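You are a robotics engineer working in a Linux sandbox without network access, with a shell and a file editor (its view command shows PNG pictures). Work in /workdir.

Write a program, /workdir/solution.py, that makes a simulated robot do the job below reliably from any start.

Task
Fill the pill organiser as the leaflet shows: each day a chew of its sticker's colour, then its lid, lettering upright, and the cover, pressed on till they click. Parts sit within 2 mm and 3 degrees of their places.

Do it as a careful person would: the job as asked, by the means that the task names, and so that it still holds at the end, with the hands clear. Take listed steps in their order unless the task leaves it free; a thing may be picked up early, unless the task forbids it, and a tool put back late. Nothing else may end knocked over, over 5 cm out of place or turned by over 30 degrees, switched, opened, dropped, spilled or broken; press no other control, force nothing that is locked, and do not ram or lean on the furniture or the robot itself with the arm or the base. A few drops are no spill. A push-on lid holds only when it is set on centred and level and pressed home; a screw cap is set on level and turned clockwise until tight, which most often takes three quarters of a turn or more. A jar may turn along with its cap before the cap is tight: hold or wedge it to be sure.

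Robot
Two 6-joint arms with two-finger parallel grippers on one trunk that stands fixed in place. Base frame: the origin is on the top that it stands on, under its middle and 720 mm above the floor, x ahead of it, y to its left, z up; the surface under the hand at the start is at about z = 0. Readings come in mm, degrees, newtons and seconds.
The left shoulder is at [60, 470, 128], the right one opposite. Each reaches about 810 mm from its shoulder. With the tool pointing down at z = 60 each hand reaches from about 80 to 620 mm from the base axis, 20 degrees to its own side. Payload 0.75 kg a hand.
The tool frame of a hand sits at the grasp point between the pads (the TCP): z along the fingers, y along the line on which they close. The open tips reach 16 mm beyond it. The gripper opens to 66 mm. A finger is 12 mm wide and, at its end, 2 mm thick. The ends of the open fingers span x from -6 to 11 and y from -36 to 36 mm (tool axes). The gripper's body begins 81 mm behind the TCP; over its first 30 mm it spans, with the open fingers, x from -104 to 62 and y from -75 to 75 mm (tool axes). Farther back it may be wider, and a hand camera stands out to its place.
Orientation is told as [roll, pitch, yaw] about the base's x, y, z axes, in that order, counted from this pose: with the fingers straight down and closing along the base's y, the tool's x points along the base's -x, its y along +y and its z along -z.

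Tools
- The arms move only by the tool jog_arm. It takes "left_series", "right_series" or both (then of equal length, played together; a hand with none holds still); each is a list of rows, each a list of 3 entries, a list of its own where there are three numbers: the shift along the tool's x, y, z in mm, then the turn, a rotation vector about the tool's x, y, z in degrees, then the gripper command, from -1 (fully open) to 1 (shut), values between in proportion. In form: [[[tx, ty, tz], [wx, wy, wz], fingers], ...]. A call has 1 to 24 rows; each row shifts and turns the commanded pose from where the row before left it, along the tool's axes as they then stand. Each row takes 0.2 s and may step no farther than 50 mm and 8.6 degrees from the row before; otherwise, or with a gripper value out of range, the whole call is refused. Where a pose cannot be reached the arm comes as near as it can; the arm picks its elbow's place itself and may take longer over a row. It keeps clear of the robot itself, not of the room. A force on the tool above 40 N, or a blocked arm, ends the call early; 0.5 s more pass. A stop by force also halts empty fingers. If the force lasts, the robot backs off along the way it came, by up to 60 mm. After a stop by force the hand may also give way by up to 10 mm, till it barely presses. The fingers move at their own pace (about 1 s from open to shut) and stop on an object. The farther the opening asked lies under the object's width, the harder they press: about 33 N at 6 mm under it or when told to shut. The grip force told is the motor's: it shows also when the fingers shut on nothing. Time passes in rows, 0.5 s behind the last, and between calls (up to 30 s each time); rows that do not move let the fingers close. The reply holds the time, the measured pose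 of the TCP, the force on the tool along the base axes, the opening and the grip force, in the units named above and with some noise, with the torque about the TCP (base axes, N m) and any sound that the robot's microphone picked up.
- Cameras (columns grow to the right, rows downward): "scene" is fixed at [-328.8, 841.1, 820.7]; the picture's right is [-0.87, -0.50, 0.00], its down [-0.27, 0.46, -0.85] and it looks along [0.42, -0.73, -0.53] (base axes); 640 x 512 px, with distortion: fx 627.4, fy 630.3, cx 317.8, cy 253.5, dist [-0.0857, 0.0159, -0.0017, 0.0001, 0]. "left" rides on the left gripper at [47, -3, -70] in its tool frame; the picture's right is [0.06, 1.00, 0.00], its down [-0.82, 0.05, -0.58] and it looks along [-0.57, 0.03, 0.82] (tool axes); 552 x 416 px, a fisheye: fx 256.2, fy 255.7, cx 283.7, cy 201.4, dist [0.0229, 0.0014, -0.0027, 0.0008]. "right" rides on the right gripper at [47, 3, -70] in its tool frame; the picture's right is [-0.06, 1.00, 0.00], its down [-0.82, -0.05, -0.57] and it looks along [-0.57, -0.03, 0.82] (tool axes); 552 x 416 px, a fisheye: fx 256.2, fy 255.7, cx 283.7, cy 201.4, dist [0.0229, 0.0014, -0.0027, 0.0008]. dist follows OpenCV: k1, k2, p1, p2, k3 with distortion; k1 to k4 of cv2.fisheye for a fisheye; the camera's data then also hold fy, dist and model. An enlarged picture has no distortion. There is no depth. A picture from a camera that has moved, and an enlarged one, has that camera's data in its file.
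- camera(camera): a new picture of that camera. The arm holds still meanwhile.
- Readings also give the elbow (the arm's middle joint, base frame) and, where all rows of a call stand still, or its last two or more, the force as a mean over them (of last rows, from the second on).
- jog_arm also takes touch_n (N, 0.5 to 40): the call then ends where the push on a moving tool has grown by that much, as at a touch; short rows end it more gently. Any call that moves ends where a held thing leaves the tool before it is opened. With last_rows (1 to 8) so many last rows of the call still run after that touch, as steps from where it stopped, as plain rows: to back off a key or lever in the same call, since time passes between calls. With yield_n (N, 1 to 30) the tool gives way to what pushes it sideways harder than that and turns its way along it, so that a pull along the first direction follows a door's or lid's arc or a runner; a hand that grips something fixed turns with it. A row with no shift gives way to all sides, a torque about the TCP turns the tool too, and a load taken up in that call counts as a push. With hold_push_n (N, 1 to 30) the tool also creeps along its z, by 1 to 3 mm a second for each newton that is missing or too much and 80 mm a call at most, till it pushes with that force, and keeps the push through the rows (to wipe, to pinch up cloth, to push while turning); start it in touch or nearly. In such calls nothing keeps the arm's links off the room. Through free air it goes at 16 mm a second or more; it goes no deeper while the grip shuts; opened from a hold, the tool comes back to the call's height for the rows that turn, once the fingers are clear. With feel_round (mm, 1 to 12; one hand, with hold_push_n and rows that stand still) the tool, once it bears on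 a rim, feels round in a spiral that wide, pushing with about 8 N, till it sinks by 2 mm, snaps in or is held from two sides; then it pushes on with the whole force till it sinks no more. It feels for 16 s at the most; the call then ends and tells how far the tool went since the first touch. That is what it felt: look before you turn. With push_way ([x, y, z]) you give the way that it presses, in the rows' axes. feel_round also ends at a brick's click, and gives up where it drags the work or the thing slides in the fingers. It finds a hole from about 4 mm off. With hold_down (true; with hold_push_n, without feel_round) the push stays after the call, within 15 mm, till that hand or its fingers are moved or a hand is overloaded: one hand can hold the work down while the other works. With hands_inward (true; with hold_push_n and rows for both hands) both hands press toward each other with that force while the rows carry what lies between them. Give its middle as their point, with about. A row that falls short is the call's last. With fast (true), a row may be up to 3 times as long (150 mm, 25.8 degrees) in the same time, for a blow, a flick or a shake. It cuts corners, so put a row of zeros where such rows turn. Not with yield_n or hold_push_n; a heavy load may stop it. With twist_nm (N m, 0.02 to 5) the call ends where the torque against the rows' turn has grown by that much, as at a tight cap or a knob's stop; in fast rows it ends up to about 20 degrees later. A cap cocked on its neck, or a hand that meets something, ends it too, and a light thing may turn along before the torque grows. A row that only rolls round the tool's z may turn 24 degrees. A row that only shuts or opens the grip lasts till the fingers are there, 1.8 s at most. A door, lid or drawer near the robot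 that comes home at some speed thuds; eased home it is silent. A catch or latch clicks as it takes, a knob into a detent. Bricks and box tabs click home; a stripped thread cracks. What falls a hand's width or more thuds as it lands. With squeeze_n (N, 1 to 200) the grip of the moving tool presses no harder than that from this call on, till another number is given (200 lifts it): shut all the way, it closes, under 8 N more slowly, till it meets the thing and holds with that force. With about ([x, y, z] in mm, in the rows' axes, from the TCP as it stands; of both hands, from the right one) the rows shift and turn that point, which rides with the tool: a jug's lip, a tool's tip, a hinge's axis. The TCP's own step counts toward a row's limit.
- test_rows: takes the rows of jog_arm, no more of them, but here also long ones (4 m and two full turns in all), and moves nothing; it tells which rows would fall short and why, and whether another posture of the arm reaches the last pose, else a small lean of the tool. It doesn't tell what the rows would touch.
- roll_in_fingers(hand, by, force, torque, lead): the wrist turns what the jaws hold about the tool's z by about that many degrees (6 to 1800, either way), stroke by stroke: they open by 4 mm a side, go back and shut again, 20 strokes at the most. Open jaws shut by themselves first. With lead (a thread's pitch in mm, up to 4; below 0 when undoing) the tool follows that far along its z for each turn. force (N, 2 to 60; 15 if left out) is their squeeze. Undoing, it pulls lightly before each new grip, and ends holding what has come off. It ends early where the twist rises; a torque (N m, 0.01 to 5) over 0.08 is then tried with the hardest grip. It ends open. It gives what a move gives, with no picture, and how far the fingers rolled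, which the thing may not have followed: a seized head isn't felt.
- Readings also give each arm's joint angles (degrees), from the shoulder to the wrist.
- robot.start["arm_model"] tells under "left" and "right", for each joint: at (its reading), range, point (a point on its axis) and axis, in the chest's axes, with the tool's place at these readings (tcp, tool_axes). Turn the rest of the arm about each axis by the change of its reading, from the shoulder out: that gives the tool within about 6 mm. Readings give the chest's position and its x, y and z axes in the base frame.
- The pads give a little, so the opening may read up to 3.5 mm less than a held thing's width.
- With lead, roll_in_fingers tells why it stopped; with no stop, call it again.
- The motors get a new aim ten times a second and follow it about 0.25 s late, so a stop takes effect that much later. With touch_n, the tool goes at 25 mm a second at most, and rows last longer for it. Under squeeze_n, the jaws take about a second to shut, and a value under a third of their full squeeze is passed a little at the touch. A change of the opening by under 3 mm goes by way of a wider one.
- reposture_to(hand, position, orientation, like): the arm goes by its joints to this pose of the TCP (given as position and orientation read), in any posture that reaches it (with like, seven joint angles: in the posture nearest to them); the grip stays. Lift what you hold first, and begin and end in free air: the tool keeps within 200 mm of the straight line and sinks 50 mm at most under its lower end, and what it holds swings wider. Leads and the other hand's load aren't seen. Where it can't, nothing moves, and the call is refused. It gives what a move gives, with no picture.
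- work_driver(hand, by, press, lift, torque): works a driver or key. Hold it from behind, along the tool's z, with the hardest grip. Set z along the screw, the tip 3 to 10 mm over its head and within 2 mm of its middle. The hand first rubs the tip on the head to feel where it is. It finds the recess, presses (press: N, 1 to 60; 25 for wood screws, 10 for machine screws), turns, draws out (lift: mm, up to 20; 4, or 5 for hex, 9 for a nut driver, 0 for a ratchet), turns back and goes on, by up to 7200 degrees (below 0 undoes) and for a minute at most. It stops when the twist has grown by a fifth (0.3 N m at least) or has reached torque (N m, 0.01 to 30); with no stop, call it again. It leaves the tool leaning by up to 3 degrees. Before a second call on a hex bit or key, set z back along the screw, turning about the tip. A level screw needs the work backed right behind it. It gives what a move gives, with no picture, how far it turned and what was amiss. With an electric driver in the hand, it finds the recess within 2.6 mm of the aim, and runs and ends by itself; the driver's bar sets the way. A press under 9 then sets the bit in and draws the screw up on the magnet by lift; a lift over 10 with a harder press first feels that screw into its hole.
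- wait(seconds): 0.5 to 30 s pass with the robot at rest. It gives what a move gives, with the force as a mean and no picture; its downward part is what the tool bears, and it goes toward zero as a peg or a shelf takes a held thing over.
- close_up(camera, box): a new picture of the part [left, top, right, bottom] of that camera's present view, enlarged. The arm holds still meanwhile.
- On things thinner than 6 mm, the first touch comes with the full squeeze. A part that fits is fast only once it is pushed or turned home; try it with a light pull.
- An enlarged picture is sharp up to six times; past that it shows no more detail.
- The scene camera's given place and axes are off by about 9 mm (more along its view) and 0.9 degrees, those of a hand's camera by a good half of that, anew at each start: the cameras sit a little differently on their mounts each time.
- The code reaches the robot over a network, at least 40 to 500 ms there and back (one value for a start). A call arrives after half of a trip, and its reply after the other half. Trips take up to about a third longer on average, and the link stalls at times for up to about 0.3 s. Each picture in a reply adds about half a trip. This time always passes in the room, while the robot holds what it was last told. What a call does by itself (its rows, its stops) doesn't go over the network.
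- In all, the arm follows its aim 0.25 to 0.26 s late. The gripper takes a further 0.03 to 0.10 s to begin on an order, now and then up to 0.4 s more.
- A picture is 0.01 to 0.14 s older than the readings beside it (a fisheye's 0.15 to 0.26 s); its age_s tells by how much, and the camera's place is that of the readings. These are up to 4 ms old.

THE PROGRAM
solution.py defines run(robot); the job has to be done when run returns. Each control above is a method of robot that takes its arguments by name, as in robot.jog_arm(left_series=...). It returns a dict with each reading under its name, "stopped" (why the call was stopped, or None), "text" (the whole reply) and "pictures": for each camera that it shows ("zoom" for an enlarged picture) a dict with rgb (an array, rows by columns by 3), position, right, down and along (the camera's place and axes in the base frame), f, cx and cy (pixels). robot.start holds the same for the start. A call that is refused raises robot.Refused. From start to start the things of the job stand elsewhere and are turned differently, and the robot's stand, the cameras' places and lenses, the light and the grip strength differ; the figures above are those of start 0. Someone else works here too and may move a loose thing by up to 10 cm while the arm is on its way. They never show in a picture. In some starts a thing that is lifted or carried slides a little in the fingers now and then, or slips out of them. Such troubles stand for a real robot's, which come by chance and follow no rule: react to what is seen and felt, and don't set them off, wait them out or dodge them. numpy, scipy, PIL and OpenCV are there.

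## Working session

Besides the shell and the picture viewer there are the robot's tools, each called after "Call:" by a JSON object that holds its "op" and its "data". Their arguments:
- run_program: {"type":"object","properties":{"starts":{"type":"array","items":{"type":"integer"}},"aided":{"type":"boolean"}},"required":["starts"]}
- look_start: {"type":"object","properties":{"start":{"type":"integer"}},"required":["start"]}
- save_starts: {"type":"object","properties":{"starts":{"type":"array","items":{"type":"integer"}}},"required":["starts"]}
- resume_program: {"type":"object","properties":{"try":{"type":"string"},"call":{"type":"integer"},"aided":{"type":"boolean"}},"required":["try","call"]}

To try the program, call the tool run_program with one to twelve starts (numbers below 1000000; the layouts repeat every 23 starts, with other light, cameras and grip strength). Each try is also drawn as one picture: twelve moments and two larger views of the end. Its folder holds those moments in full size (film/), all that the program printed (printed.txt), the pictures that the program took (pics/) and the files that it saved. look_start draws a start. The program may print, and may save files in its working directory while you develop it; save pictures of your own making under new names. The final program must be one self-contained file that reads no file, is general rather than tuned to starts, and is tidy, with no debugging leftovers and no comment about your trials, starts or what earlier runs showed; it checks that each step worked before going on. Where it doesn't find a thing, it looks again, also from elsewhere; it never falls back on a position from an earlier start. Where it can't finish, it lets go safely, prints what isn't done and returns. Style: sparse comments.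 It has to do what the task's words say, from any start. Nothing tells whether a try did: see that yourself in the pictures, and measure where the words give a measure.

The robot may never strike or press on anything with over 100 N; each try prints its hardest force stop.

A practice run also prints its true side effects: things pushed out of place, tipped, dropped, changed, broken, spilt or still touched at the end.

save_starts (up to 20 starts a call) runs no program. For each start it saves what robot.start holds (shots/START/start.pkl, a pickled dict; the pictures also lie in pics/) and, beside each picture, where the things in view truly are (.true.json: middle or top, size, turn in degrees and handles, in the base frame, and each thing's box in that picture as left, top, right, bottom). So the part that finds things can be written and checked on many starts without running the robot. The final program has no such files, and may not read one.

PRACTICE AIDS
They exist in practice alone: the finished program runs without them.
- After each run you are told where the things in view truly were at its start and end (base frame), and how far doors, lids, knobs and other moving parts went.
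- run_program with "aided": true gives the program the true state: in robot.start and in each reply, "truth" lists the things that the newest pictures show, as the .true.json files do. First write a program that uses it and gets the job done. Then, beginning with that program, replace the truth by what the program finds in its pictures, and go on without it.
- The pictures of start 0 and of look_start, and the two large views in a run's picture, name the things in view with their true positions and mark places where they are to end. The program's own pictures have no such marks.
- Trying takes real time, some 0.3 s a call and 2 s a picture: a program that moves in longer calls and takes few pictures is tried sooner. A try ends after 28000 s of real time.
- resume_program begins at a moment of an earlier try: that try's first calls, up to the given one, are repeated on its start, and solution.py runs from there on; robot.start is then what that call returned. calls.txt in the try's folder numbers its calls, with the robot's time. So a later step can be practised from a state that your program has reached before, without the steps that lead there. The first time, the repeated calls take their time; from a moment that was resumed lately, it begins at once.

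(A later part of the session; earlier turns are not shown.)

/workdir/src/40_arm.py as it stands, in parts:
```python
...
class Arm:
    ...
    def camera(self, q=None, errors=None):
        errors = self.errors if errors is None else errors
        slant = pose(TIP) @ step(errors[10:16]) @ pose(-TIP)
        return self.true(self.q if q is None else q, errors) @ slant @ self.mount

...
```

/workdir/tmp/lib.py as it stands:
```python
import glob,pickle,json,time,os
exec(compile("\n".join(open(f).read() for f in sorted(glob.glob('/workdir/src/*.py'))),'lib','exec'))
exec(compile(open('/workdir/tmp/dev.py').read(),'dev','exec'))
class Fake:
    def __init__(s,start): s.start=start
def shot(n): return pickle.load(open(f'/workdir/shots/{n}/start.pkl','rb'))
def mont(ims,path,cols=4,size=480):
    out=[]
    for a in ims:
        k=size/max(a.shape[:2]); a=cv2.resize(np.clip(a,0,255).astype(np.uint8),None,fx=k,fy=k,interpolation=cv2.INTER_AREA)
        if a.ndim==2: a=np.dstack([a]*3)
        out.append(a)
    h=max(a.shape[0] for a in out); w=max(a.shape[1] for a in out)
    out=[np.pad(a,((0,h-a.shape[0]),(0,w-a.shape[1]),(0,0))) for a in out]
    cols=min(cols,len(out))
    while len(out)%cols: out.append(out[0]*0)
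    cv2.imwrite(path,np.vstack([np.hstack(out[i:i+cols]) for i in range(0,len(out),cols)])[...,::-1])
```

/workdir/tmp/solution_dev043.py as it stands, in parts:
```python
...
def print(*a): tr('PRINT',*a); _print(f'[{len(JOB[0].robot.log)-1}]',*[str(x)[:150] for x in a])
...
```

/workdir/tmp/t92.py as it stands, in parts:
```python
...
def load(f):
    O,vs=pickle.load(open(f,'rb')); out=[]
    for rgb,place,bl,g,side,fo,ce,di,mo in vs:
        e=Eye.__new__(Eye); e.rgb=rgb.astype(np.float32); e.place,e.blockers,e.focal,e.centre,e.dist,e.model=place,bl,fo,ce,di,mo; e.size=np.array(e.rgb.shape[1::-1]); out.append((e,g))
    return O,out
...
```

```bash
cd /workdir && cat > tmp/t97.py <<'E'
import pickle,glob,sys,numpy as np
np.set_printoptions(precision=0,suppress=True,linewidth=200)
for d in sorted(sum([glob.glob(f'runs/{p}*/log.pkl') for p in sys.argv[1:]],[])):
    L=pickle.load(open(d,'rb')); last={}; hist={}
    for i,(n,k,r) in enumerate(L):
        T=r.get('truth') or []
        o=[t for t in T if 'pill org' in t['name']]
        if not o or n not in('camera','close_up'): continue
        c=np.array(o[0]['centre']); a=np.radians(o[0]['yaw']+90)
        for t in T:
            if 'chew' in t['name'] and 14<t['centre'][2]<19 and t.get('tilt',0)<10:
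                p=np.array(t['centre'])[:2]-c[:2]
                if abs(p[0]-12)<14 and abs(p[1])<125:
                    day=int(round(3-p[1]/36)); last[day]=(i,p-(12.3,(3-day)*36),(t['yaw']-o[0]['yaw']+45)%90-45)
    print(d[5:17],len(L),*[f'{day}@{last[day][0]}:{last[day][1][0]:.0f},{last[day][1][1]:.0f}/{last[day][2]:.0f}' for day in sorted(last)])
E
python3 tmp/t97.py 04 03
```

```text
030_start12/ 474
030_start3/l 1305
030_start6/l 1001
030_start7/l 425
031_start12/ 526 2@522:-0,0/0 3@522:-0,-1/0
031_start3/l 622 2@619:-1,1/0 3@619:-0,0/0
031_start6/l 529 2@526:-0,-1/0 3@526:-0,1/0
031_start7/l 418 2@415:-0,-1/0 3@415:-0,0/1
032_start34/ 562
032_start35/ 639
032_start37/ 642
032_start38/ 605
032_start39/ 561
032_start40/ 543
032_start41/ 558
032_start42/ 524
034_start43/ 573
034_start44/ 546
034_start45/ 475
034_start48/ 565
034_start49/ 598
034_start50/ 623
034_start51/ 651
034_start52/ 638
034_start53/ 617
034_start54/ 540
034_start55/ 579
034_start56/ 246
036_start44/ 198
036_start50/ 274
036_start52/ 123
036_start53/ 164
036_start54/ 133
036_start56/ 281
041_start50/ 244
041_start53/ 162
041_start54/ 306
041_start56/ 200
041_start57/ 154
041_start58/ 271
042_start50/ 173
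042_start53/ 126
042_start54/ 136
043_start59/ 559
043_start61/ 251
043_start62/ 559
043_start63/ 618
043_start64/ 611
043_start65/ 582
043_start66/ 608
043_start67/ 584
043_start68/ 531
043_start69/ 682
043_start70/ 638
045_start71/ 770
045_start72/ 645
045_start73/ 593
045_start74/ 647
045_start75/ 692
045_start76/ 533
045_start77/ 627
045_start78/ 702
045_start79/ 490
045_start84/ 776
047_start82/ 529
047_start85/ 663
048_start82/ 724 0@706:1,-1/1 1@706:1,-1/0 2@706:1,-1/0 3@706:1,-1/1 4@706:-0,-1/0 5@706:-0,-2/0 6@706:-0,1/-1
048_start85/ 661 0@650:-0,0/0 1@650:1,1/0 2@650:-0,0/0 3@650:1,-1/0 4@650:1,0/0 5@650:1,0/0 6@650:1,2/0
048_start91/ 613 0@602:1,-1/-1 1@602:-0,0/0 2@602:1,1/1 3@602:1,-1/0 4@602:-0,-1/0 5@602:-0,0/0 6@602:-0,1/0
048_start92/ 584 0@574:-0,-1/0 1@574:-0,-1/0 2@574:-0,0/0 3@574:-0,0/0 4@574:-0,0/-1 5@574:1,0/1 6@574:1,0/0
048_start93/ 750 0@739:1,0/0 1@450:-0,-1/0 2@739:-0,0/1 3@508:-0,0/0 4@739:-0,0/-1 5@739:1,-1/-1 6@739:-0,0/0
048_start94/ 606 0@345:-1,-1/0 1@391:-0,2/0 2@594:-0,1/0 3@594:-0,1/0 4@594:1,0/0 5@594:-0,0/0 6@594:-0,1/0
049_start100 781 0@765:-9,-2/-7 1@765:-1,3/6 2@765:-0,2/-8 3@765:-3,-3/2 4@765:-3,0/0 5@765:-1,0/1 6@765:1,2/0
049_start95/ 885 0@875:-1,0/1 1@875:-1,0/1 2@875:-0,0/0 3@875:-1,0/0 4@875:-0,0/1 5@875:1,0/0 6@875:-1,0/0
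049_start96/ 646 0@636:-0,0/1 1@636:-0,0/0 2@636:-0,0/0 3@636:-0,0/0 4@636:-0,0/-1 5@636:-0,0/0 6@636:-0,1/1
049_start97/ 653 0@643:-0,0/0 1@643:-1,0/0 2@643:-0,0/0 3@643:-1,0/0 4@643:-0,1/0 5@586:-0,1/0 6@643:-0,0/0
049_start98/ 851 0@839:-0,0/0 1@839:-0,0/-1 2@839:-0,0/0 3@839:-0,0/0 4@839:-0,0/0 5@839:-0,0/0 6@839:-0,1/0
049_start99/ 730 0@438:-1,-1/-1 1@718:-1,1/1 2@718:-1,1/1 3@718:-0,1/0 4@718:-0,0/1 5@718:-0,0/0 6@718:-1,-1/0
```

```bash
cd /workdir && cat tmp/dev.py; cat tmp/rp3.py; sed -n 90,140p tmp/trace.py; cat tmp/full.py; ls tmp/*.py | tr '\n' ' '; grep -l -i resume tmp/*.py
```

```text
import pickle,time,traceback
np.set_printoptions(precision=1,suppress=True,linewidth=200)
def draw(eye,fits,text='',z=1):
    im=eye.rgb*min(3,200/max(np.percentile(eye.rgb,98),1))
    im=np.ascontiguousarray(cv2.resize(im.clip(0,255).astype(np.uint8),None,fx=z,fy=z,interpolation=cv2.INTER_CUBIC))
    for f in fits:
        if not f.count: continue
        at=(eye.project(apply(f.pose,f.edges[:,:3]))+.5)*z-.5
        for p,a in zip(at,f.agree): cv2.circle(im,(int(p[0]*16),int(p[1]*16)),14,(0,255,0) if a else (255,0,0),-1,cv2.LINE_AA,4)
    cv2.putText(im,text,(4,16),0,.5,(255,255,0),1,cv2.LINE_AA)
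    return im
def vec(T): return unstep(T)/np.r_[1,1,1,DEG,DEG,DEG]
class Rec:
    def __init__(s,robot):
        s.r=robot; s.start=robot.start; s.log=[('start',{},robot.start)]; s.Refused=robot.Refused; s.hook=None
    def __getattr__(s,n):
        def f(**k):
            t=time.time()
            r=getattr(s.r,n)(**k); r['_dt']=time.time()-t; s.log.append((n,k,{**r,'pictures':{c:{**p,'rgb':cv2.imencode('.png',p['rgb'])[1]} for c,p in (r.get('pictures') or {}).items()}}))
            if s.hook: s.hook(n,k,r)
            return r
        return f
    def save(s): pickle.dump(s.log,open('log.pkl','wb'))
# replays a run with the present sources, prints chosen trace lines
exec(open('/workdir/tmp/lib.py').read())
exec(open('/workdir/tmp/trace.py').read())
import sys,re
flush=lambda:EYES.clear()
class Done(BaseException): pass
class Replay:
    Refused=KeyError
    def __init__(s,log,n): s.L=log[:n]; s.start=log[0][2]; s.log=[log[0]]
    def __getattr__(s,n):
        def f(**k):
            if len(s.log)>=len(s.L) or s.L[len(s.log)][0]!=n: raise Done
            s.log.append(s.L[len(s.log)]); r=s.log[-1][2]; return {**r,'pictures':{c:{**p,'rgb':cv2.imdecode(p['rgb'],1)} for c,p in r['pictures'].items()}}
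        return f
R=Replay(pickle.load(open(f'runs/{sys.argv[1]}/log.pkl','rb')),10000)
m0=resource.getrusage(0).ru_maxrss//1024
try: _run(R)
except (Done,KeyboardInterrupt): pass
_print(sys.argv[1],len(R.log),len(R.L),'MB',m0,resource.getrusage(0).ru_maxrss//1024,'views',len(JOB[0].table.views))
for i,l in enumerate(TR):
    if re.search(sys.argv[2],l): _print(TR[i-1][:50],l[:150])
def run(robot):
    R=Rec(robot)
    def hook(n,k,r):
        if r.get('stopped') or r.get('heard'): tr('  EVENT',r.get('heard'),str(r.get('stopped'))[:130])
    R.hook=hook; t0=time.time()
    try: _run(R)
    except BaseException: _print(traceback.format_exc()[-400:])
    finally:
        _print(' '.join(r for r in RES if r[0] in 'ci' or '?' in r),'left',len(JOB[0].steps),'calls',len(R.log),'clock',[r['clock'] for _,_,r in R.log if 'clock' in r][-1],'real',int(time.time()-t0),'MB',resource.getrusage(0).ru_maxrss//1024)
        flush()
        R.save()
wrapm(Planner,'overview',lambda s,r,p:tr('OVERVIEW',vec(inv(p.place)@r@pose(p.hold.arm.mount[:3,3],DOWN)),round(strain(p.hold.arm,r),1)))
wrapm(Job,'cover_there',lambda s,r,part:tr('COVER THERE',r,vec(part.place)))
wrapm(Job,'snap_on',lambda s,r,place,*a:tr('  SNAP',r,s.held,vec(inv(place)@s.arm.hand@s.held.grip)))
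wrapm(Job,'push_home',lambda s,r,part:tr('PUSHED',part,s.clicks,s.clicks_due))
_ce=cover_ends
def cover_ends(eye,place):
    r=_ce(eye,place); tr('  ends',[int(v) for v in r]); return r
MAXREC=12; MAXT=8
tmp/audit.py tmp/base0.py tmp/base1.py tmp/boxpnp.py tmp/cal1.py tmp/cal2.py tmp/cal3.py tmp/cam.py tmp/cov.py tmp/dev.py tmp/drop.py tmp/e1.py tmp/e2.py tmp/e3.py tmp/e4.py tmp/e40.py tmp/e41.py tmp/e5.py tmp/e6.py tmp/e7.py tmp/e8.py tmp/e9.py tmp/final.py tmp/fing.py tmp/fric.py tmp/full.py tmp/geo1.py tmp/geo2.py tmp/geo3.py tmp/kin.py tmp/leaf.py tmp/lib.py tmp/mont.py tmp/ov.py tmp/p1.py tmp/p2.py tmp/p3.py tmp/p4.py tmp/peek.py tmp/peek2.py tmp/q.py tmp/rp.py tmp/rp2.py tmp/rp3.py tmp/rp4.py tmp/solution_dev043.py tmp/sub.py tmp/t1.py tmp/t10.py tmp/t11.py tmp/t12.py tmp/t13.py tmp/t14.py tmp/t15.py tmp/t16.py tmp/t17.py tmp/t18.py tmp/t19.py tmp/t2.py tmp/t20.py tmp/t21.py tmp/t22.py tmp/t23.py tmp/t24.py tmp/t25.py tmp/t26.py tmp/t27.py tmp/t28.py tmp/t29.py tmp/t3.py tmp/t30.py tmp/t31.py tmp/t32.py tmp/t33.py tmp/t4.py tmp/t40.py tmp/t41.py tmp/t42.py tmp/t43.py tmp/t44.py tmp/t45.py tmp/t46.py tmp/t47.py tmp/t48.py tmp/t49.py tmp/t5.py tmp/t50.py tmp/t6.py tmp/t60.py tmp/t61.py tmp/t62.py tmp/t63.py tmp/t7.py tmp/t70.py tmp/t71.py tmp/t8.py tmp/t80.py tmp/t81.py tmp/t82.py tmp/t83.py tmp/t84.py tmp/t85.py tmp/t9.py tmp/t90.py tmp/t91.py tmp/t92.py tmp/t93.py tmp/t94.py tmp/t95.py tmp/t96.py tmp/t97.py tmp/trace.py tmp/trk.py tmp/zf.py 
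```

```bash
cd /workdir && sed -n 312,324p src/60_job.py; cat src/57_plan.py; sed -n 165,205p src/20_shapes.py; head -5 runs/049_start100/calls.txt; grep -n -m3 "^ *59[89]\|^ *600" runs/049_start100/calls.txt | cut -c1-200; wc -l runs/049_start100/calls.txt
```

```text
        self.held = self.astray = None
        self.steps.pop(0)

    def inspect(self, part, seat):
        """The organiser's pose, and that of the released part as seen from its seat."""
        eye = self.arm.look(surroundings(self.organiser, seat))
        organiser = self.sight_organiser(eye, self.organiser)
        if organiser is None:
            raise Trouble("the organiser is not seen well enough")
        seen = inv(eye.place) @ organiser
        blockers = np.vstack([eye.blockers, carried(seen, WALLS[:-1], 0.3), *self.seated_lids(seen, 2.5, part)])
        reach = 8 if part.kind is CHEW else 2.5
        found = self.recognise(eye, part, organiser @ seat, spread((3, 3, 0.2), (0.4, 0.4, 4)), reach, blockers)
# ---------------------------------------------------------------- planning

TILTS, STEEPEST = (0, 8, -8, 15, -15, 22, -22, 30, -30, 37, -37), (-47, 39)
# Tilt, sideways lean and play between the fingers, for taking a fallen part.
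TO_TURN = [(tilt, 0, 11) for tilt in STEEPEST]
IN_THE_OPEN = TO_TURN + [(tilt, 0, play) for tilt in (0, 15, -15, 30, -30) for play in (11, 5)]
IN_A_CELL = [(tilt, lean, 3.2) for tilt in (0, 12, -12) for lean in (0, 4, -4, 8, -8, 12, -12)]


class Hold:
    """An arm, and its hand's pose in a part's frame."""

    def __init__(self, arm, tips, width, play):
        self.arm, self.width, self.opening = arm, width, min(66, width + play)
        self.grasp = tips @ pose(axes=DOWN) @ pose(-TIP)
        self.points = apply(self.grasp, hand_points(self.opening))
        self.tilt, self.across = np.degrees(np.arcsin(-tips[2, 0].clip(-1, 1))), abs(tips[1, 1]) < 0.5


def plain_hold(arm, kind, yaw, tilt):
    """A hold for a standing part. On a lid the fingers stay above the plug, and a steep hold is off its middle."""
    across, shift, depth = yaw % 180 == 90, 0, kind.depth
    if kind is LID and abs(tilt) >= 30:
        shift = np.sign(tilt) * (abs(tilt) - 29)
    elif kind is LID and not across:
        depth -= 5 * abs(np.sin(tilt * DEG))
    tips = flat(0, 0, kind.top - depth, yaw * DEG) @ pose((shift, 0, 0), turn((0, tilt * DEG, 0)))
    return Hold(arm, tips, kind.size[0 if across else 1], 13)


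def odd_holds(arm, kind, place, styles):
    up = place[2, :3]
    for k, sign in itertools.product(range(3 if kind is CHEW else 2), (1, -1)):
        y = sign * np.eye(3)[k]
        if abs(y @ up) < 0.6:
            x = unit(np.cross(y, up))
            for tilt, lean, play in styles:
                axes = np.c_[x, y, np.cross(x, y)] @ turn((0, tilt * DEG, 0)) @ turn((lean * DEG, 0, 0))
                surface = np.min(kind.size / 2 / (np.abs(axes[:, 2]) + 1e-9))
                for back in {max(0, min(1.5, surface - 4)), max(0, surface - 3.6)}:
                    yield Hold(arm, pose(kind.middle + back * axes[:, 2], axes), kind.size[k], play)


def laid(kind, grip):
    """How a hand with this grip can lay a part on the table, and how many quarter turns that is from upright."""
    for face in np.vstack([np.eye(3)[::-1], -np.eye(3)]):
        x, y, z = grip[:3, :3] @ face
        tilt = np.degrees(np.arctan2(x, -z))
        if abs(y) < 0.5 and STEEPEST[0] - 10 < tilt < STEEPEST[1] + 10:
            place = pose(axes=turn((0, np.clip(tilt, *STEEPEST) * DEG, 0)) @ DOWN) @ grip
            points = apply(place, vertices(kind.solid))
            return pose(-np.r_[points.mean(0)[:2], points[:, 2].min()]) @ place, 1 - face[2]


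def outlook(x, y, z, yaw, pitch):
    return flat(x, y, z, yaw * DEG) @ pose(axes=turn((0, pitch * DEG, 0)) @ DOWN)


def strain(arm, hand):
    """How awkward a pose is for the arm, and how near it brings the elbow, the wrist or the hand to a wall."""
    q, above = arm.posture(hand), arm.posture(raised(hand, 15), 6 * DEG)
    if q is None or above is None:
        return np.inf
    elbow, roll, body = q[2] / DEG, abs(q[5]) / DEG, apply(hand, (0, 0, -70))[:2]
    cramp = max(0, 182 - np.linalg.norm(body - arm.shoulder[:2])) / 3 + max(0, 100 - np.linalg.norm(body)) / 10
    joints = np.abs(arm.chain(q)[2][:, 1])
    cramp += max(0, joints[2] - abs(arm.shoulder[1]) - 30) ** 2 / 100
    cramp += max(0, max(joints[4] + 70, np.abs(apply(hand, BODY)[:, 1]).max()) + 25 - arm.wall) ** 2 / 25
    return max(0, 52 - elbow) ** 2 / 45 + max(0, elbow - 145) ** 2 / 30 + max(0, roll - 150) / 10 + cramp


class Planner:
    def __init__(self, arms, table):
        self.arms, self.table, self.shunned = arms, table, []
        self.holds = {kind: [plain_hold(arm, kind, yaw, tilt) for arm in arms for yaw in yaws for tilt in TILTS]
                      for kind, yaws in ((CHEW, [0]), (LID, [0, 90, 180, 270]), (COVER, [0, 180]))}

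    def shun(self, arm, hand, cost):
        self.shunned.append((arm, inv(hand), cost))

    def cost(self, arm, hand):
        return strain(arm, hand) + sum(cost for other, back, cost in self.shunned
                                       if other is arm and np.abs(unstep(back @ hand) / spread(6, 4)).max() < 1)

    def takes(self, part):
        """For each hold, its cost and the best of the part's like poses."""
        found = [(hold, place, cost) for hold in self.holds[part.kind] for place in part.kind.alike(part.place)
                 if (cost := self.cost(hold.arm, place @ hold.grasp)) < np.inf]
        risks = self.table.risk(np.array([apply(place, hold.points) for hold, place, _ in found]), part) if found else []
        ways = [(hold, (cost + risk + abs(hold.tilt) / 25, place)) for (hold, place, cost), risk in zip(found, risks)]
        return dict(sorted(ways, key=lambda way: -way[1][0]))

    def gives(self, kind, seat):
        """The same for the seat. A camera that stands out beyond the organiser's end sees little of it."""
        middle, ways = self.table.reckoning.organiser[:2, 3], []
        for hold in self.holds[kind]:
            if kind.lean[0] <= round(hold.tilt) <= kind.lean[1] and not hold.across:
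                for place in kind.alike(seat)[::max(1, kind.turns // 2)]:
                    blind = np.linalg.norm(apply(place @ hold.grasp, (47, 0, -70))[:2] - middle) > 135
                    if (cost := self.cost(hold.arm, place @ hold.grasp)) < np.inf:
                        ways.append((hold, (cost + 1.5 * blind + abs(hold.tilt) / 25, place)))
        return dict(sorted(ways, key=lambda way: -way[1][0]))

    def plan(self, parts, seat):
        """The part, its hold, and its poses where it lies and where it goes: its seat or a resting place."""
        kind = parts[0].kind
        gives, takes = self.gives(kind, seat), {part: self.takes(part) for part in parts}
        direct = [(cost + gives[hold][0] - part.place[1, 3] / 300, part, hold, place, gives[hold][1])
                  for part in parts for hold, (cost, place) in takes[part].items() if hold in gives]
        best = min(direct, key=lambda way: way[0], default=(np.inf,))
        easiest = min([(cost, k) for k, part in enumerate(parts) for cost, _ in takes[part].values()], default=None)
        if kind is not COVER and easiest and gives and best[0] > easiest[0] + min(cost for cost, _ in gives.values()) + 3.5:
            part = parts[easiest[1]]
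            best = min(best, self.relay(part, takes[part], gives), key=lambda way: way[0])
        if best[0] == np.inf:
            raise Impasse(f"the {parts[0]} is out of reach")
        return best[1:]

    def rests(self, part):
        for rank, spot in enumerate(self.table.free_spots(part)):
            for yaw in np.arange(0, 360, 45) * DEG:
                yield rank / 5, flat(*spot, yaw)

    def relay(self, part, takes, gives):
        """A place to put the part down, from which it can be taken to its seat."""
        takes, gives = (sorted(ways.items(), key=lambda way: way[1][0])[:4] for ways in (takes, gives))
        best = (np.inf,)
        for extra, rest in self.rests(part):
            there, onward = ([cost + self.cost(hold.arm, rest @ hold.grasp) for hold, (cost, _) in ways]
                             for ways in (takes, gives))
            hold, (_, place) = takes[np.argmin(there)]
            if (cost := 3 + extra + min(there) + min(onward)) < best[0]:
                best = cost, part, hold, place, rest
        return best

    def odd_takes(self, part, place, styles):
        holds = [hold for arm in self.arms for hold in odd_holds(arm, part.kind, place, styles)]
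        risks = self.table.risk(np.array([apply(place, hold.points) for hold in holds]), part,
                                WALLS if styles is IN_A_CELL else ORGANISER)
        ways = []
        for hold, risk in zip(holds, risks):
            if risk < 50 and (cost := self.cost(hold.arm, place @ hold.grasp)) < np.inf:
                lie, turns = laid(part.kind, inv(hold.grasp))
                tips = hold.grasp @ pose(TIP)
                cost += np.linalg.norm(tips[:3, 3] - part.kind.middle) / 4 + 4 * (1 - (lie @ tips)[2, 2] ** 2)
                ways.append((cost + risk + 9 * turns, hold))
        return sorted(ways, key=lambda way: way[0])

    def righting(self, part):
        x, y, z = apply(inv(self.table.reckoning.organiser) @ part.place, part.kind.middle)
        sunk = abs(x - CELL_X) < 20 and abs(y) < 124 and z < RIM
        ways = self.odd_takes(part, part.place, IN_A_CELL if sunk and part.kind is CHEW else IN_THE_OPEN)
        if not ways:
            raise Impasse(f"the {part} has fallen where the fingers cannot take it")
        return ways[0][1]

    def landings(self, part, arm, grip):
        """Poses in which to leave a held part, the best first. One that is not upright must let it be turned further."""
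        lie, turns = laid(part.kind, grip)
        rests = [(extra + min(200, strain(arm, rest @ lie @ inv(grip))), rest @ lie) for extra, rest in self.rests(part)]
        risks = self.table.risk(np.array([apply(rest @ inv(grip), hand_points(arm.gap + 11)) for _, rest in rests]), part)
        rests = sorted(((cost + risk, rest) for (cost, rest), risk in zip(rests, risks)), key=lambda way: way[0])[:20]
        if turns:
            rests = [(cost + min([99] + [way[0] for way in self.odd_takes(part, rest, TO_TURN)]), rest) for cost, rest in rests]
        return [rest for _, rest in sorted(rests, key=lambda way: way[0])]

    def overview(self, cover):
        """A pose above the cover, or nearer to the robot, from which the hand's camera sees both its ends."""
        arm, place, ways = cover.hold.arm, cover.place, []
        camera, inward = arm.mount[:3, 3], -np.sign(place[:2, 3] @ place[:2, 1])
        for yaw, pitch, x, y in itertools.product((0, 180), (0, 12, 24, 36), range(-120, 121, 30), (0, 40, 80)):
            hand = outlook(x, inward * y, 200, yaw, pitch) @ pose(-camera)
            ends, spun = apply(inv(hand), COVER_ENDS), hand[:3, 1] @ cover.hold.grasp[:3, 1] < 0
            if arm.lens.shows(apply(inv(arm.mount), ends), 15).all() and not hidden(ends, camera, finger_solids(66)).any():
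                ways.append((self.cost(arm, place @ hand) + np.hypot(x, y) / 15 + 3 * spun, place @ hand))
        return min(ways, key=lambda way: way[0])[1]

    def viewpoints(self, at):
        offers = []
        for arm in self.arms:
            chosen = []
            for side in (20, 140, 260):
                slant = pose(at, turn((0, 0, side * DEG)) @ turn((0, 22 * DEG, 0)))
                hands = [slant @ outlook(0, 0, 0, roll, 15) @ pose(-TIP - (0, 0, 80)) for roll in range(0, 360, 30)]
                costs = self.table.risk(np.array([apply(hand, hand_points(66)) for hand in hands]), None)
                costs += [strain(arm, hand) + 10 * (1 + hand[2, 2]) for hand in hands]
                chosen.append((min(costs.min(), 50), hands[costs.argmin()]))
            offers.append((sum(cost for cost, _ in chosen), arm, [hand for cost, hand in chosen if cost < 50]))
        return min(offers, key=lambda offer: offer[0])[1:]


    edges = tagged(outline((132, 28), 0, COVER_TOP, 0.5, eye, 1.5), -1, 1, TINT)
    edges[edges[:, 2] < 2, 10] = 0.4
    return edges


def corners(half, top, margin=0.0):
    return np.array(list(itertools.product((-1, 1), (-1, 1), (0, 1)))) * [half[0] + margin, half[1] + margin, top]


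def patch(x, y, z, count=9):
    return np.array(list(itertools.product(np.linspace(*x, count), np.linspace(*y, count), [z])))


class Kind:
    """A sort of part, standing on z = 0 of its frame. To seat it, the fingers close along its y."""

    def __init__(self, name, half, top, solid, edges, turns, hues, rest, depth, squeeze, lean):
        self.name, self.half, self.top, self.solid, self.edges = name, np.array(half), top, solid, edges
        self.turns, self.hues, self.rest, self.pivot = turns, hues, rest, np.array([0, 0, top - 2])
        self.depth, self.squeeze, self.lean = depth, squeeze, lean
        self.middle, self.size = vertices(solid[:1]).mean(0), np.ptp(vertices(solid[:1]), axis=0)

    def alike(self, place):
        return [place @ flat(0, 0, 0, 2 * np.pi * k / self.turns) for k in range(self.turns)]

    def seat(self, day):
        return flat(CELL_X, cell_y(day), self.rest, -np.pi / 2)


CHEW = Kind("chew", (9, 9), CHEW_TOP, block(-9, 9, -9, 9, 0, CHEW_TOP), chew_edges, turns=4,
            hues={"pink": 340, "brown": 17, "green": 103},
            rest=FLOOR, depth=3.6, squeeze=5, lean=(0, 8))
LID = Kind("lid", (17, 24), LID_TOP,
           np.vstack([block(-17, 17, -24, 24, PLUG, LID_TOP), block(-15.6, 15.6, -19.6, 19.6, 0, PLUG)]),
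           lid_edges, turns=1, hues=dict(zip(DAYS, (2, 25, 51, 126, 181, 222, 273))),
           rest=RIM - PLUG, depth=6.8, squeeze=25, lean=(-15, 22))
COVER = Kind("cover", (132, 28), COVER_TOP, block(-132, 132, -28, 28, 0, COVER_TOP), cover_edges, turns=1, hues={},
             rest=SHOULDER, depth=12, squeeze=30, lean=(-30, 30))
COVER_ENDS = np.vstack([patch((x, x), (-20, 20), COVER_TOP, 2) for x in (-140, 140)])


1 3.6 s jog_arm
2 3.8 s test_rows
3 6.5 s jog_arm
4 6.6 s camera
5 7.2 s close_up
598:598 938.4 s jog_arm
599:599 955.9 s jog_arm
600:600 957.5 s jog_arm
780 runs/049_start100/calls.txt
```

```bash
cd /workdir && python3 - <<'E'
import pickle
for run,a,b in (('049_start98',636,648),('049_start99',564,574),('048_start85',529,538),('048_start93',668,678),('048_start93',706,714),('048_start93',739,746)):
    L=pickle.load(open(f'runs/{run}/log.pkl','rb')); print(run)
    for i in range(a,b):
        n,k,r=L[i]; s='left' if 'left_series' in k else 'right'
        if n=='jog_arm': print(i,{a:b for a,b in k.items() if 'series' not in a and a!='push_way'},len(k.get(s+'_series',[])),r.get('clock'),r.get(s+'_position'),r.get(s+'_contact_force'),r.get(s+'_mean force'),r.get('heard'),str(r.get('stopped'))[30:90])
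        else: print(i,n,[(t['name'][:12],t['centre'],t['yaw'],t.get('tilt')) for t in r.get('truth',[]) if 'organiser' in t['name']])
E
```

```text
049_start98
636 {} 5 1134.4 [332.1, -67.0, 62.6] [3.3, 4.7, -1.9] None None 
637 {} 5 1136.3 [332.3, -66.6, 62.9] [-2.5, -3.1, -1.2] None None 
638 {} 3 1137.7 [335.2, -63.6, 60.3] [-8.5, -10.3, 1.8] None None 
639 {'hold_push_n': 15, 'feel_round': 3} 3 1139.8 [334.8, -63.8, 59.3] [-2.6, -4.2, -1.2] [-5.25, -7.18, 10.07] None  it sank and bears again, or is held from two sides; the com
640 {} 5 1141.7 [334.0, -64.7, 64.5] [3.1, 4.9, -5.0] None None 
641 close_up [('organiser co', [448.0, -83.0, 13.0], -90.0, 0), ('pill organis', [319.0, -89.0, 20.0], -90.0, 0)]
642 {} 4 1144.1 [334.1, -64.8, 65.0] [-3.8, -6.9, -0.1] None None 
643 {} 5 1145.9 [334.4, -64.4, 64.9] [0.7, 1.1, 1.1] None None 
644 {} 5 1147.8 [334.1, -64.5, 63.2] [3.1, 4.9, 1.9] None None 
645 {} 3 1149.3 [333.1, -65.4, 56.8] [0.2, 0.6, 5.6] None None 
646 {'hold_push_n': 15, 'feel_round': 3} 3 1151.6 [333.5, -65.0, 55.3] [-1.9, -2.2, 0.8] [2.21, 3.8, 10.95] snap  it sank and bears again, or is held from two sides; the com
647 {} 2 1153.0 [333.5, -65.0, 55.4] [-1.6, -1.0, -0.1] [-1.3, -2.28, -0.27] None 
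049_start99
564 {} 5 1101.8 [325.9, -155.9, 60.2] [1.5, 1.5, -2.4] None None 
565 {} 5 1103.8 [328.0, -156.6, 60.6] [-2.1, -1.7, -4.7] None None 
566 {} 2 1105.2 [329.4, -154.6, 58.5] [-5.5, -5.6, 1.3] None None 
567 {'hold_push_n': 15, 'feel_round': 3} 3 1107.4 [329.9, -154.4, 57.6] [-2.2, -2.3, 2.9] [-4.9, -6.81, 12.59] None  it sank and bears again, or is held from two sides; the com
568 {} 5 1109.5 [327.4, -155.9, 64.0] [-1.1, -1.4, -6.0] None None 
569 close_up [('organiser co', [417.0, -205.0, 13.0], -93.0, 0), ('pill organis', [319.0, -189.0, 20.0], -90.0, 0)]
570 {} 4 1112.2 [329.3, -154.4, 62.6] [-3.3, -3.3, 0.8] None None 
571 {} 5 1114.3 [328.2, -156.0, 60.8] [1.6, 1.8, 1.5] None None 
572 {} 3 1115.9 [328.0, -156.4, 54.7] [3.0, 2.2, 5.4] None None 
573 {'hold_push_n': 15, 'feel_round': 3} 3 1118.8 [328.2, -155.8, 53.4] [-0.6, -1.5, 1.1] [1.08, 0.54, 12.41] snap  it sank and bears again, or is held from two sides; the com
048_start85
529 {} 5 902.7 [331.6, -98.4, 60.8] [-1.8, -2.4, -4.2] None None 
530 {} 5 904.4 [332.3, -97.7, 61.7] [-1.9, -3.2, -3.6] None None 
531 {} 3 905.8 [334.1, -96.2, 57.1] [-9.7, -13.5, 3.1] None None 
532 {'hold_push_n': 15, 'feel_round': 3} 3 907.7 [333.9, -97.0, 56.6] [-3.7, -4.0, -0.5] [-8.24, -10.73, 11.12] None  it sank and bears again, or is held from two sides; the com
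533 {} 5 909.5 [333.0, -97.8, 62.0] [2.8, 3.4, -4.7] None None 
534 close_up [('organiser co', [423.0, -24.0, 13.0], 92.0, 0), ('pill organis', [319.0, -89.0, 20.0], -90.0, 0)]
535 {} 4 911.6 [333.0, -97.0, 62.3] [-5.4, -5.7, 0.6] None None 
536 {} 5 913.3 [334.4, -96.4, 62.3] [-2.3, -2.0, 0.0] None None 
537 {} 5 915.1 [332.4, -99.0, 62.2] [-0.3, -0.9, 1.7] None None 
048_start93
668 {} 5 1054.2 [330.9, -87.8, 74.9] [2.8, 3.5, 0.2] None None 
669 {} 5 1055.9 [331.2, -86.3, 70.0] [-5.1, -8.0, -1.0] None None 
670 {} 5 1057.5 [331.7, -84.8, 67.2] [-4.7, -7.1, -1.3] None None 
671 {} 5 1059.1 [331.0, -85.4, 66.3] [0.7, 0.3, 0.9] None None 
672 {} 16 1063.0 [330.5, -87.1, 53.0] [-5.4, -9.7, 0.3] None None 
673 {'hold_push_n': 20, 'feel_round': 3} 3 1080.6 [331.5, -85.3, 48.9] [-8.9, -9.9, 8.8] [-2.96, -4.1, 10.25] None 
674 {} 15 1084.3 [468.9, -140.8, 24.9] [1.6, 2.5, 10.3] None None 
675 {} 5 1085.9 [464.1, -136.9, 25.2] [2.6, 2.9, -2.3] None None 
676 {} 5 1087.5 [463.8, -135.6, 25.0] [5.6, 4.6, -1.1] None None 
677 {} 5 1089.2 [463.9, -136.2, 26.0] [-1.7, -0.1, -1.2] None None 
048_start93
706 {} 5 1137.0 [331.3, -77.9, 73.3] [-2.0, -2.5, -1.4] None None 
707 {} 5 1138.7 [331.7, -75.8, 68.1] [-4.4, -5.4, -0.4] None None 
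708 {} 5 1140.3 [331.4, -76.2, 65.2] [0.4, -0.8, 0.7] None None 
709 {} 17 1144.4 [330.9, -78.0, 49.6] [-5.1, -9.5, 1.7] None None 
710 {'hold_push_n': 20, 'feel_round': 3} 3 1161.8 [331.4, -76.8, 48.0] [-8.7, -8.9, 11.9] [-2.9, -3.18, 10.32] None 
711 {} 15 1165.5 [469.0, -132.9, 24.0] [4.8, 3.3, 12.4] None None 
712 {} 5 1167.1 [463.2, -128.5, 24.3] [7.2, 6.1, 0.7] None None 
713 {} 5 1168.8 [462.2, -127.5, 24.1] [9.8, 8.8, 3.7] None None 
048_start93
739 camera [('organiser co', [334.0, -91.0, 62.0], -90.0, 1), ('pill organis', [319.0, -89.0, 20.0], -90.0, 0)]
740 {} 5 1213.4 [331.5, -87.3, 73.8] [-1.3, -2.3, -1.6] None None 
741 {} 5 1215.0 [331.0, -87.8, 73.7] [2.9, 5.2, 0.3] None None 
742 {} 5 1216.7 [331.4, -86.3, 67.9] [-1.2, -1.7, 0.2] None None 
743 {} 5 1218.3 [331.0, -86.7, 65.1] [-2.0, -2.8, 0.3] None None 
744 {} 16 1222.2 [330.6, -88.2, 49.7] [-7.3, -10.6, 1.1] None None 
745 {'hold_push_n': 20, 'feel_round': 3} 3 1231.1 [328.3, -88.7, 46.4] [-3.9, -5.2, -1.5] [-1.12, -4.25, 10.5] snap  it sank and bears again, or is held from two sides; the com
```

```bash
cd /workdir && python3 - <<'E'
import pickle
L=pickle.load(open('runs/049_start100/log.pkl','rb')); print(L[599][1])
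E
cat > solution.py <<'E'
def run(robot):
    Z=[0,0,0]
    def show(tag,r):
        print(tag,r.get('clock'),r.get('right_position'),r.get('right_contact_force'),r.get('right_mean force'),r.get('right_finger_gap'),r.get('heard'),str(r.get('stopped'))[30:90])
    show('start',robot.start)
    show('feel',robot.jog_arm(right_series=[[Z,Z,1]]*3,hold_push_n=15,feel_round=3))
    show('plain',robot.jog_arm(right_series=[[Z,Z,1]]*3,hold_push_n=15))
    show('still',robot.jog_arm(right_series=[[Z,Z,1]]*3))
    show('open',robot.jog_arm(right_series=[[Z,Z,-.85]]*2))
    show('still',robot.jog_arm(right_series=[[Z,Z,-.85]]*3))
    show('up',robot.jog_arm(right_series=[[[0,0,-5],Z,-.85]]*4))
    r=robot.camera(camera='right'); print([(t['name'],t['centre']) for t in r.get('truth',[]) if 'chew' in t['name'] or 'wedn' in t['name'] or 'pill' in t['name']])
E
```

```text
{'right_series': [[[0.0, 0.0, 0.0], [0.0, 0.0, 0.0], 1.0], [[0.0, 0.0, 0.0], [0.0, 0.0, 0.0], 1.0], [[0.0, 0.0, 0.0], [0.0, 0.0, 0.0], 1.0]], 'hold_push_n': 15, 'push_way': [-0.03798831034959744, 0.055121740905387004, 0.997756724836441], 'feel_round': 3}
```

Call:
{"op": "resume_program", "data": {"try": "049_start100", "call": 598, "aided": true}}

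```text
start 100: the program ran to its end; ended at 964 s after 7 calls; force stops 0; side effects: none; picture: runs/050_start100/film.png
truly, at the start (base frame, mm): calcium chew middle [230.0, -111.0, 7.0], turned -171.0 degrees; iron chew middle [312.0, 162.0, 7.0], turned 37.0 degrees; calcium chew middle [388.0, 117.0, 7.0], turned 177.0 degrees; zinc chew middle [367.0, 230.0, 7.0], turned 111.0 degrees; iron chew middle [278.0, 325.0, 7.0], turned -101.0 degrees; calcium chew middle [314.0, 276.0, 7.0], turned 58.0 degrees; zinc chew middle [505.0, 290.0, 7.0], turned -150.0 degrees; monday lid middle [126.0, -293.0, 8.0], turned -13.0 degrees; tuesday lid middle [476.0, -279.0, 8.0], turned 75.0 degrees; wednesday lid middle [369.0, -417.0, 8.0], turned -24.0 degrees; thursday lid middle [497.0, -208.0, 8.0], turned 139.0 degrees; friday lid middle [142.0, -160.0, 8.0], turned 8.0 degrees; saturday lid middle [258.0, -304.0, 8.0], turned 30.0 degrees; sunday lid middle [225.0, -161.0, 8.0], turned 4.0 degrees; organiser cover middle [469.0, 2.0, 13.0], turned -79.0 degrees; pill organiser middle [318.0, -40.0, 20.0], turned -90.0 degrees
truly, at the end (base frame, mm): calcium chew middle [331.0, -111.0, 16.0], turned -89.0 degrees; iron chew middle [329.0, -74.0, 16.0], turned 0.0 degrees; calcium chew middle [331.0, -3.0, 16.0], turned 89.0 degrees; zinc chew middle [330.0, -40.0, 16.0], turned 91.0 degrees; iron chew middle [330.0, 33.0, 16.0], turned 90.0 degrees; calcium chew middle [330.0, 70.0, 16.0], turned -179.0 degrees; monday lid middle [330.0, 69.0, 37.0], turned -90.0 degrees; tuesday lid middle [330.0, 33.0, 37.0], turned -90.0 degrees; wednesday lid middle [330.0, -3.0, 38.0], turned -90.0 degrees; thursday lid middle [497.0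, -208.0, 8.0], turned 139.0 degrees; friday lid middle [142.0, -160.0, 8.0], turned 8.0 degrees; saturday lid middle [258.0, -304.0, 8.0], turned 30.0 degrees; sunday lid middle [225.0, -161.0, 8.0], turned 4.0 degrees; organiser cover middle [469.0, 2.0, 13.0], turned -79.0 degrees; pill organiser middle [318.0, -39.0, 20.0], turned -90.0 degrees; price ticket middle [230.0, 442.0, 29.0], turned -90.0 degrees
start 938.4 [326.1, 5.3, 57.4] [2.2, 4.7, 4.1] None 47.1 None 
feel 955.9 [326.3, 6.5, 54.1] [-0.2, -3.0, 12.1] [0.91, 0.43, 11.12] 47.1 None 
plain 957.1 [326.5, 6.6, 54.0] [1.0, 3.9, 19.0] [1.14, 3.06, 17.29] 47.1 None 
still 958.4 [326.6, 6.6, 54.0] [1.1, 1.9, 18.3] [1.03, 2.88, 18.62] 47.1 None 
open 960.5 [326.2, 6.6, 54.4] [-2.5, -4.7, -2.0] [-2.6, -4.76, -0.55] 61.0 None 
still 961.8 [326.2, 6.6, 54.5] [-2.1, -3.1, -1.2] [-2.44, -4.11, -1.02] 61.0 None 
up 963.2 [323.1, 2.7, 49.6] [-4.1, -8.1, -2.9] None 61.0 None 
[('calcium chew', [331.0, -111.0, 16.0]), ('iron chew', [329.0, -74.0, 16.0]), ('calcium chew', [331.0, -3.0, 16.0]), ('zinc chew', [330.0, -40.0, 16.0]), ('iron chew', [330.0, 33.0, 16.0]), ('calcium chew', [330.0, 70.0, 16.0]), ('zinc chew', [329.0, -147.0, 16.0]), ('wednesday lid', [330.0, -3.0, 38.0]), ('pill organiser', [318.0, -39.0, 20.0])]
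```

```bash
cd /workdir && cat > solution.py <<'E'
def run(robot):
    Z=[0,0,0]
    def show(tag,r):
        print(tag,r.get('clock'),r.get('right_position'),r.get('right_orientation'),r.get('right_contact_force'),r.get('right_mean force'),r.get('right_finger_gap'),r.get('heard'),str(r.get('stopped'))[30:190])
    def see():
        r=robot.camera(camera='right'); print([(t['name'][:9],t['centre'],t.get('tilt')) for t in r.get('truth',[]) if 'wedn' in t['name'] or 'pill' in t['name']])
    show('start',robot.start); see()
    show('feel',robot.jog_arm(right_series=[[Z,Z,1]]*3,hold_push_n=15,feel_round=3)); see()
    show('touch',robot.jog_arm(right_series=[[[0,0,3],Z,1]]*12,touch_n=12)); see()
    show('still',robot.jog_arm(right_series=[[Z,Z,1]]*3))
    show('open',robot.jog_arm(right_series=[[Z,Z,-.85]]*2)); see()
    show('up',robot.jog_arm(right_series=[[[0,0,-5],Z,-.85]]*4))
    show('shut',robot.jog_arm(right_series=[[Z,Z,1]]*2))
    show('touch',robot.jog_arm(right_series=[[[0,0,3],Z,1]]*16,touch_n=15)); see()
    show('up',robot.jog_arm(right_series=[[[0,0,-5],Z,1]]*4))
    r=robot.camera(camera='right'); print([(t['name'],t['centre']) for t in r.get('truth',[]) if 'chew' in t['name'] or 'wedn' in t['name'] or 'pill' in t['name']])
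E
```

```text
(no output)
```

Call:
{"op": "resume_program", "data": {"try": "049_start100", "call": 598, "aided": true}}

```text
start 100: the program ran to its end; ended at 970 s after 14 calls; force stops 0; side effects: none; picture: runs/051_start100/film.png
truly, at the start (base frame, mm): calcium chew middle [230.0, -111.0, 7.0], turned -171.0 degrees; iron chew middle [312.0, 162.0, 7.0], turned 37.0 degrees; calcium chew middle [388.0, 117.0, 7.0], turned 177.0 degrees; zinc chew middle [367.0, 230.0, 7.0], turned 111.0 degrees; iron chew middle [278.0, 325.0, 7.0], turned -101.0 degrees; calcium chew middle [314.0, 276.0, 7.0], turned 58.0 degrees; zinc chew middle [505.0, 290.0, 7.0], turned -150.0 degrees; monday lid middle [126.0, -293.0, 8.0], turned -13.0 degrees; tuesday lid middle [476.0, -279.0, 8.0], turned 75.0 degrees; wednesday lid middle [369.0, -417.0, 8.0], turned -24.0 degrees; thursday lid middle [497.0, -208.0, 8.0], turned 139.0 degrees; friday lid middle [142.0, -160.0, 8.0], turned 8.0 degrees; saturday lid middle [258.0, -304.0, 8.0], turned 30.0 degrees; sunday lid middle [225.0, -161.0, 8.0], turned 4.0 degrees; organiser cover middle [469.0, 2.0, 13.0], turned -79.0 degrees; pill organiser middle [318.0, -40.0, 20.0], turned -90.0 degrees
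truly, at the end (base frame, mm): calcium chew middle [331.0, -110.0, 16.0], turned -89.0 degrees; iron chew middle [329.0, -74.0, 16.0], turned 0.0 degrees; zinc chew middle [329.0, -40.0, 16.0], turned 91.0 degrees; monday lid middle [329.0, 68.0, 37.0], turned -90.0 degrees; tuesday lid middle [329.0, 32.0, 37.0], turned -90.0 degrees; wednesday lid middle [329.0, -4.0, 38.0], turned -90.0 degrees; thursday lid middle [497.0, -208.0, 8.0], turned 139.0 degrees; friday lid middle [142.0, -160.0, 8.0], turned 8.0 degrees; saturday lid middle [258.0, -304.0, 8.0], turned 30.0 degrees; sunday lid middle [225.0, -161.0, 8.0], turned 4.0 degrees; organiser cover middle [469.0, 2.0, 13.0], turned -79.0 degrees; pill organiser middle [317.0, -40.0, 20.0], turned -90.0 degrees; price ticket middle [230.0, 442.0, 29.0], turned -90.0 degrees; lane divider middle [377.0, 421.0, 30.0], turned -90.0 degrees; lane divider middle [377.0, 457.0, 30.0], turned -90.0 degrees; price ticket middle [230.0, 354.0, 29.0], turned -90.0 degrees
start 938.4 [326.1, 5.3, 57.4] [-4.1, 1.5, 89.8] [2.2, 4.7, 4.1] None 47.1 None 
[('wednesday', [329.0, -4.0, 41.0], 4), ('pill orga', [318.0, -39.0, 20.0], 0)]
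feel 956.1 [326.2, 6.0, 54.0] [-4.5, 0.6, 88.9] [7.0, 13.4, 11.0] [0.76, 0.24, 11.08] 47.1 None 
[('wednesday', [329.0, -3.0, 38.0], 3), ('pill orga', [317.0, -39.0, 20.0], 0)]
touch 958.1 [325.8, 5.6, 54.7] [-4.6, 0.3, 89.8] [-4.0, -7.3, 0.0] None 47.1 None  the force on the tool changed by as much as was asked; the commanded pose now lies on the row's line, as far along as the tool got
[('wednesday', [329.0, -3.0, 38.0], 3), ('pill orga', [317.0, -39.0, 20.0], 0)]
still 959.6 [325.7, 5.3, 55.2] [-4.5, 0.4, 89.8] [-6.0, -11.3, -2.0] [-4.83, -9.49, -1.38] 47.1 None 
open 961.3 [325.3, 5.3, 55.2] [-4.3, 0.4, 89.8] [-1.3, -3.8, -1.6] [-2.65, -4.75, -1.44] 61.0 None 
[('wednesday', [329.0, -3.0, 38.0], 0), ('pill orga', [317.0, -39.0, 20.0], 0)]
up 963.0 [323.7, 3.9, 62.4] [-4.2, 1.4, 89.8] [-0.5, -1.4, -5.0] None 61.0 None 
shut 965.8 [323.3, 4.3, 65.1] [-4.1, 1.3, 89.8] [1.0, 1.4, -2.5] [0.47, 0.39, -3.93] 0.0 None 
touch 967.9 [325.2, 7.3, 61.6] [-4.7, 0.1, 89.9] [-1.3, -3.7, 0.5] None 0.0 None  the force on the tool changed by as much as was asked; the commanded pose now lies on the row's line, as far along as the tool got
[('wednesday', [329.0, -3.0, 38.0], 0), ('pill orga', [317.0, -39.0, 20.0], 0)]
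up 969.6 [323.3, 4.0, 69.6] [-4.0, 1.4, 89.7] [-0.9, -0.9, -4.9] None 0.0 snap 
[('calcium chew', [331.0, -110.0, 16.0]), ('iron chew', [329.0, -74.0, 16.0]), ('zinc chew', [329.0, -40.0, 16.0]), ('wednesday lid', [329.0, -4.0, 38.0]), ('pill organiser', [317.0, -40.0, 20.0])]
```

```bash
cd /workdir && awk -F'[][]' '$2>=418 && $2<=470' runs/045_start77/trace.txt | cut -c1-150 | grep -v settle | head -40;  awk -F'[][]' '$2>=420 && $2<=440' runs/045_start74/trace.txt | cut -c1-150 | grep -v settle | head -20
```

```text
[427]   EVENT pop stopped in row 3 (right hand): it sank and bears again, or is held from two sides; the commanded pose is now the measured one
[427]   SNAP False Wednesday lid [-3.3  5.5  1.7 -0.5  0.6  0.1]
[428]   EVENT snap None
[429]   measure Wednesday lid 0.53 78 [-3.9  0.1  1.9 -0.4  1.  -0.3]
[429]   org True 0.62 173 [-0.4  0.3 -0.2 -0.  -0.3 -0.1]
[429]   on seat [-3.1 -1.3  9.4 -0.4  1.  -0.2]
[436]   EVENT None stopped in row 3 (right hand): it sank and bears again, or is held from two sides; the commanded pose is now the measured one
[436]   SNAP False Wednesday lid [-4.9  1.3 -0.3 -1.   0.8  0.1]
[438]   measure Wednesday lid 0.85 139 [ 4.  -0.   1.5 -0.4 -7.7 -0.1]
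[438]   org True 0.68 161 [-0.3 -0.1 -0.   0.2 -0.7 -0.1]
[438]   on seat [ 6.1 -0.   8.5 -1.1 -8.1 -0.2]
[444]   EVENT None stopped in row 3 (right hand): it sank and bears again, or is held from two sides; the commanded pose is now the measured one
[444]   SNAP False Wednesday lid [-4.  -0.9  5.1  1.3  0.8 -1.4]
[445] PRINT Trying again: the Wednesday lid did not click
[452]   fingers 58.1 gap 58.2 moved [-0.1  0.2 -0.3 -0.1 -0.   0.1] elbow 88
[453] PUT DOWN [180.  -19.8   0.5   0.   -2.1 179.7]
[462]   org False 0.00 0 [-0.  0.  0.  0.  0.  0.]
[466]   org False 0.00 0 [-0. -0.  0.  0.  0.  0.]
[469]   org False 0.00 0 [ 0.  0. -0.  0.  0.  0.]
[469]   silhouettes 3 0.1
[469] EXAMINE Wednesday lid [179.6 -18.5  12. ] [ 179.4  -18.     2.5   -1.2   -0.8 -179. ] []
[469] PLAN Wednesday lid right (np.False_, 0) [ 179.4  -18.  -179. ] -> [329.7  -6.2  29.  -90.5]
[427]   SNAP False Monday lid [-4.2  6.9  5.5  1.3  0.8  0.3]
[429]   measure Monday lid 0.97 177 [-0.   0.   0.1  0.  -1.  -0.1]
[429]   org True 0.90 287 [-0.3  0.  -0.5  0.  -0.2 -0.1]
[429]   on seat [ 2.6  1.5  6.6 -0.5 -1.1 -0.1]
[440]   EVENT snap stopped in row 3 (right hand): it sank and bears again, or is held from two sides; the commanded pose is now the measured one
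[440]   SNAP True Monday lid [-1.   1.   0.6 -0.  -0.1  0.1]
[440] DONE lid 0
```

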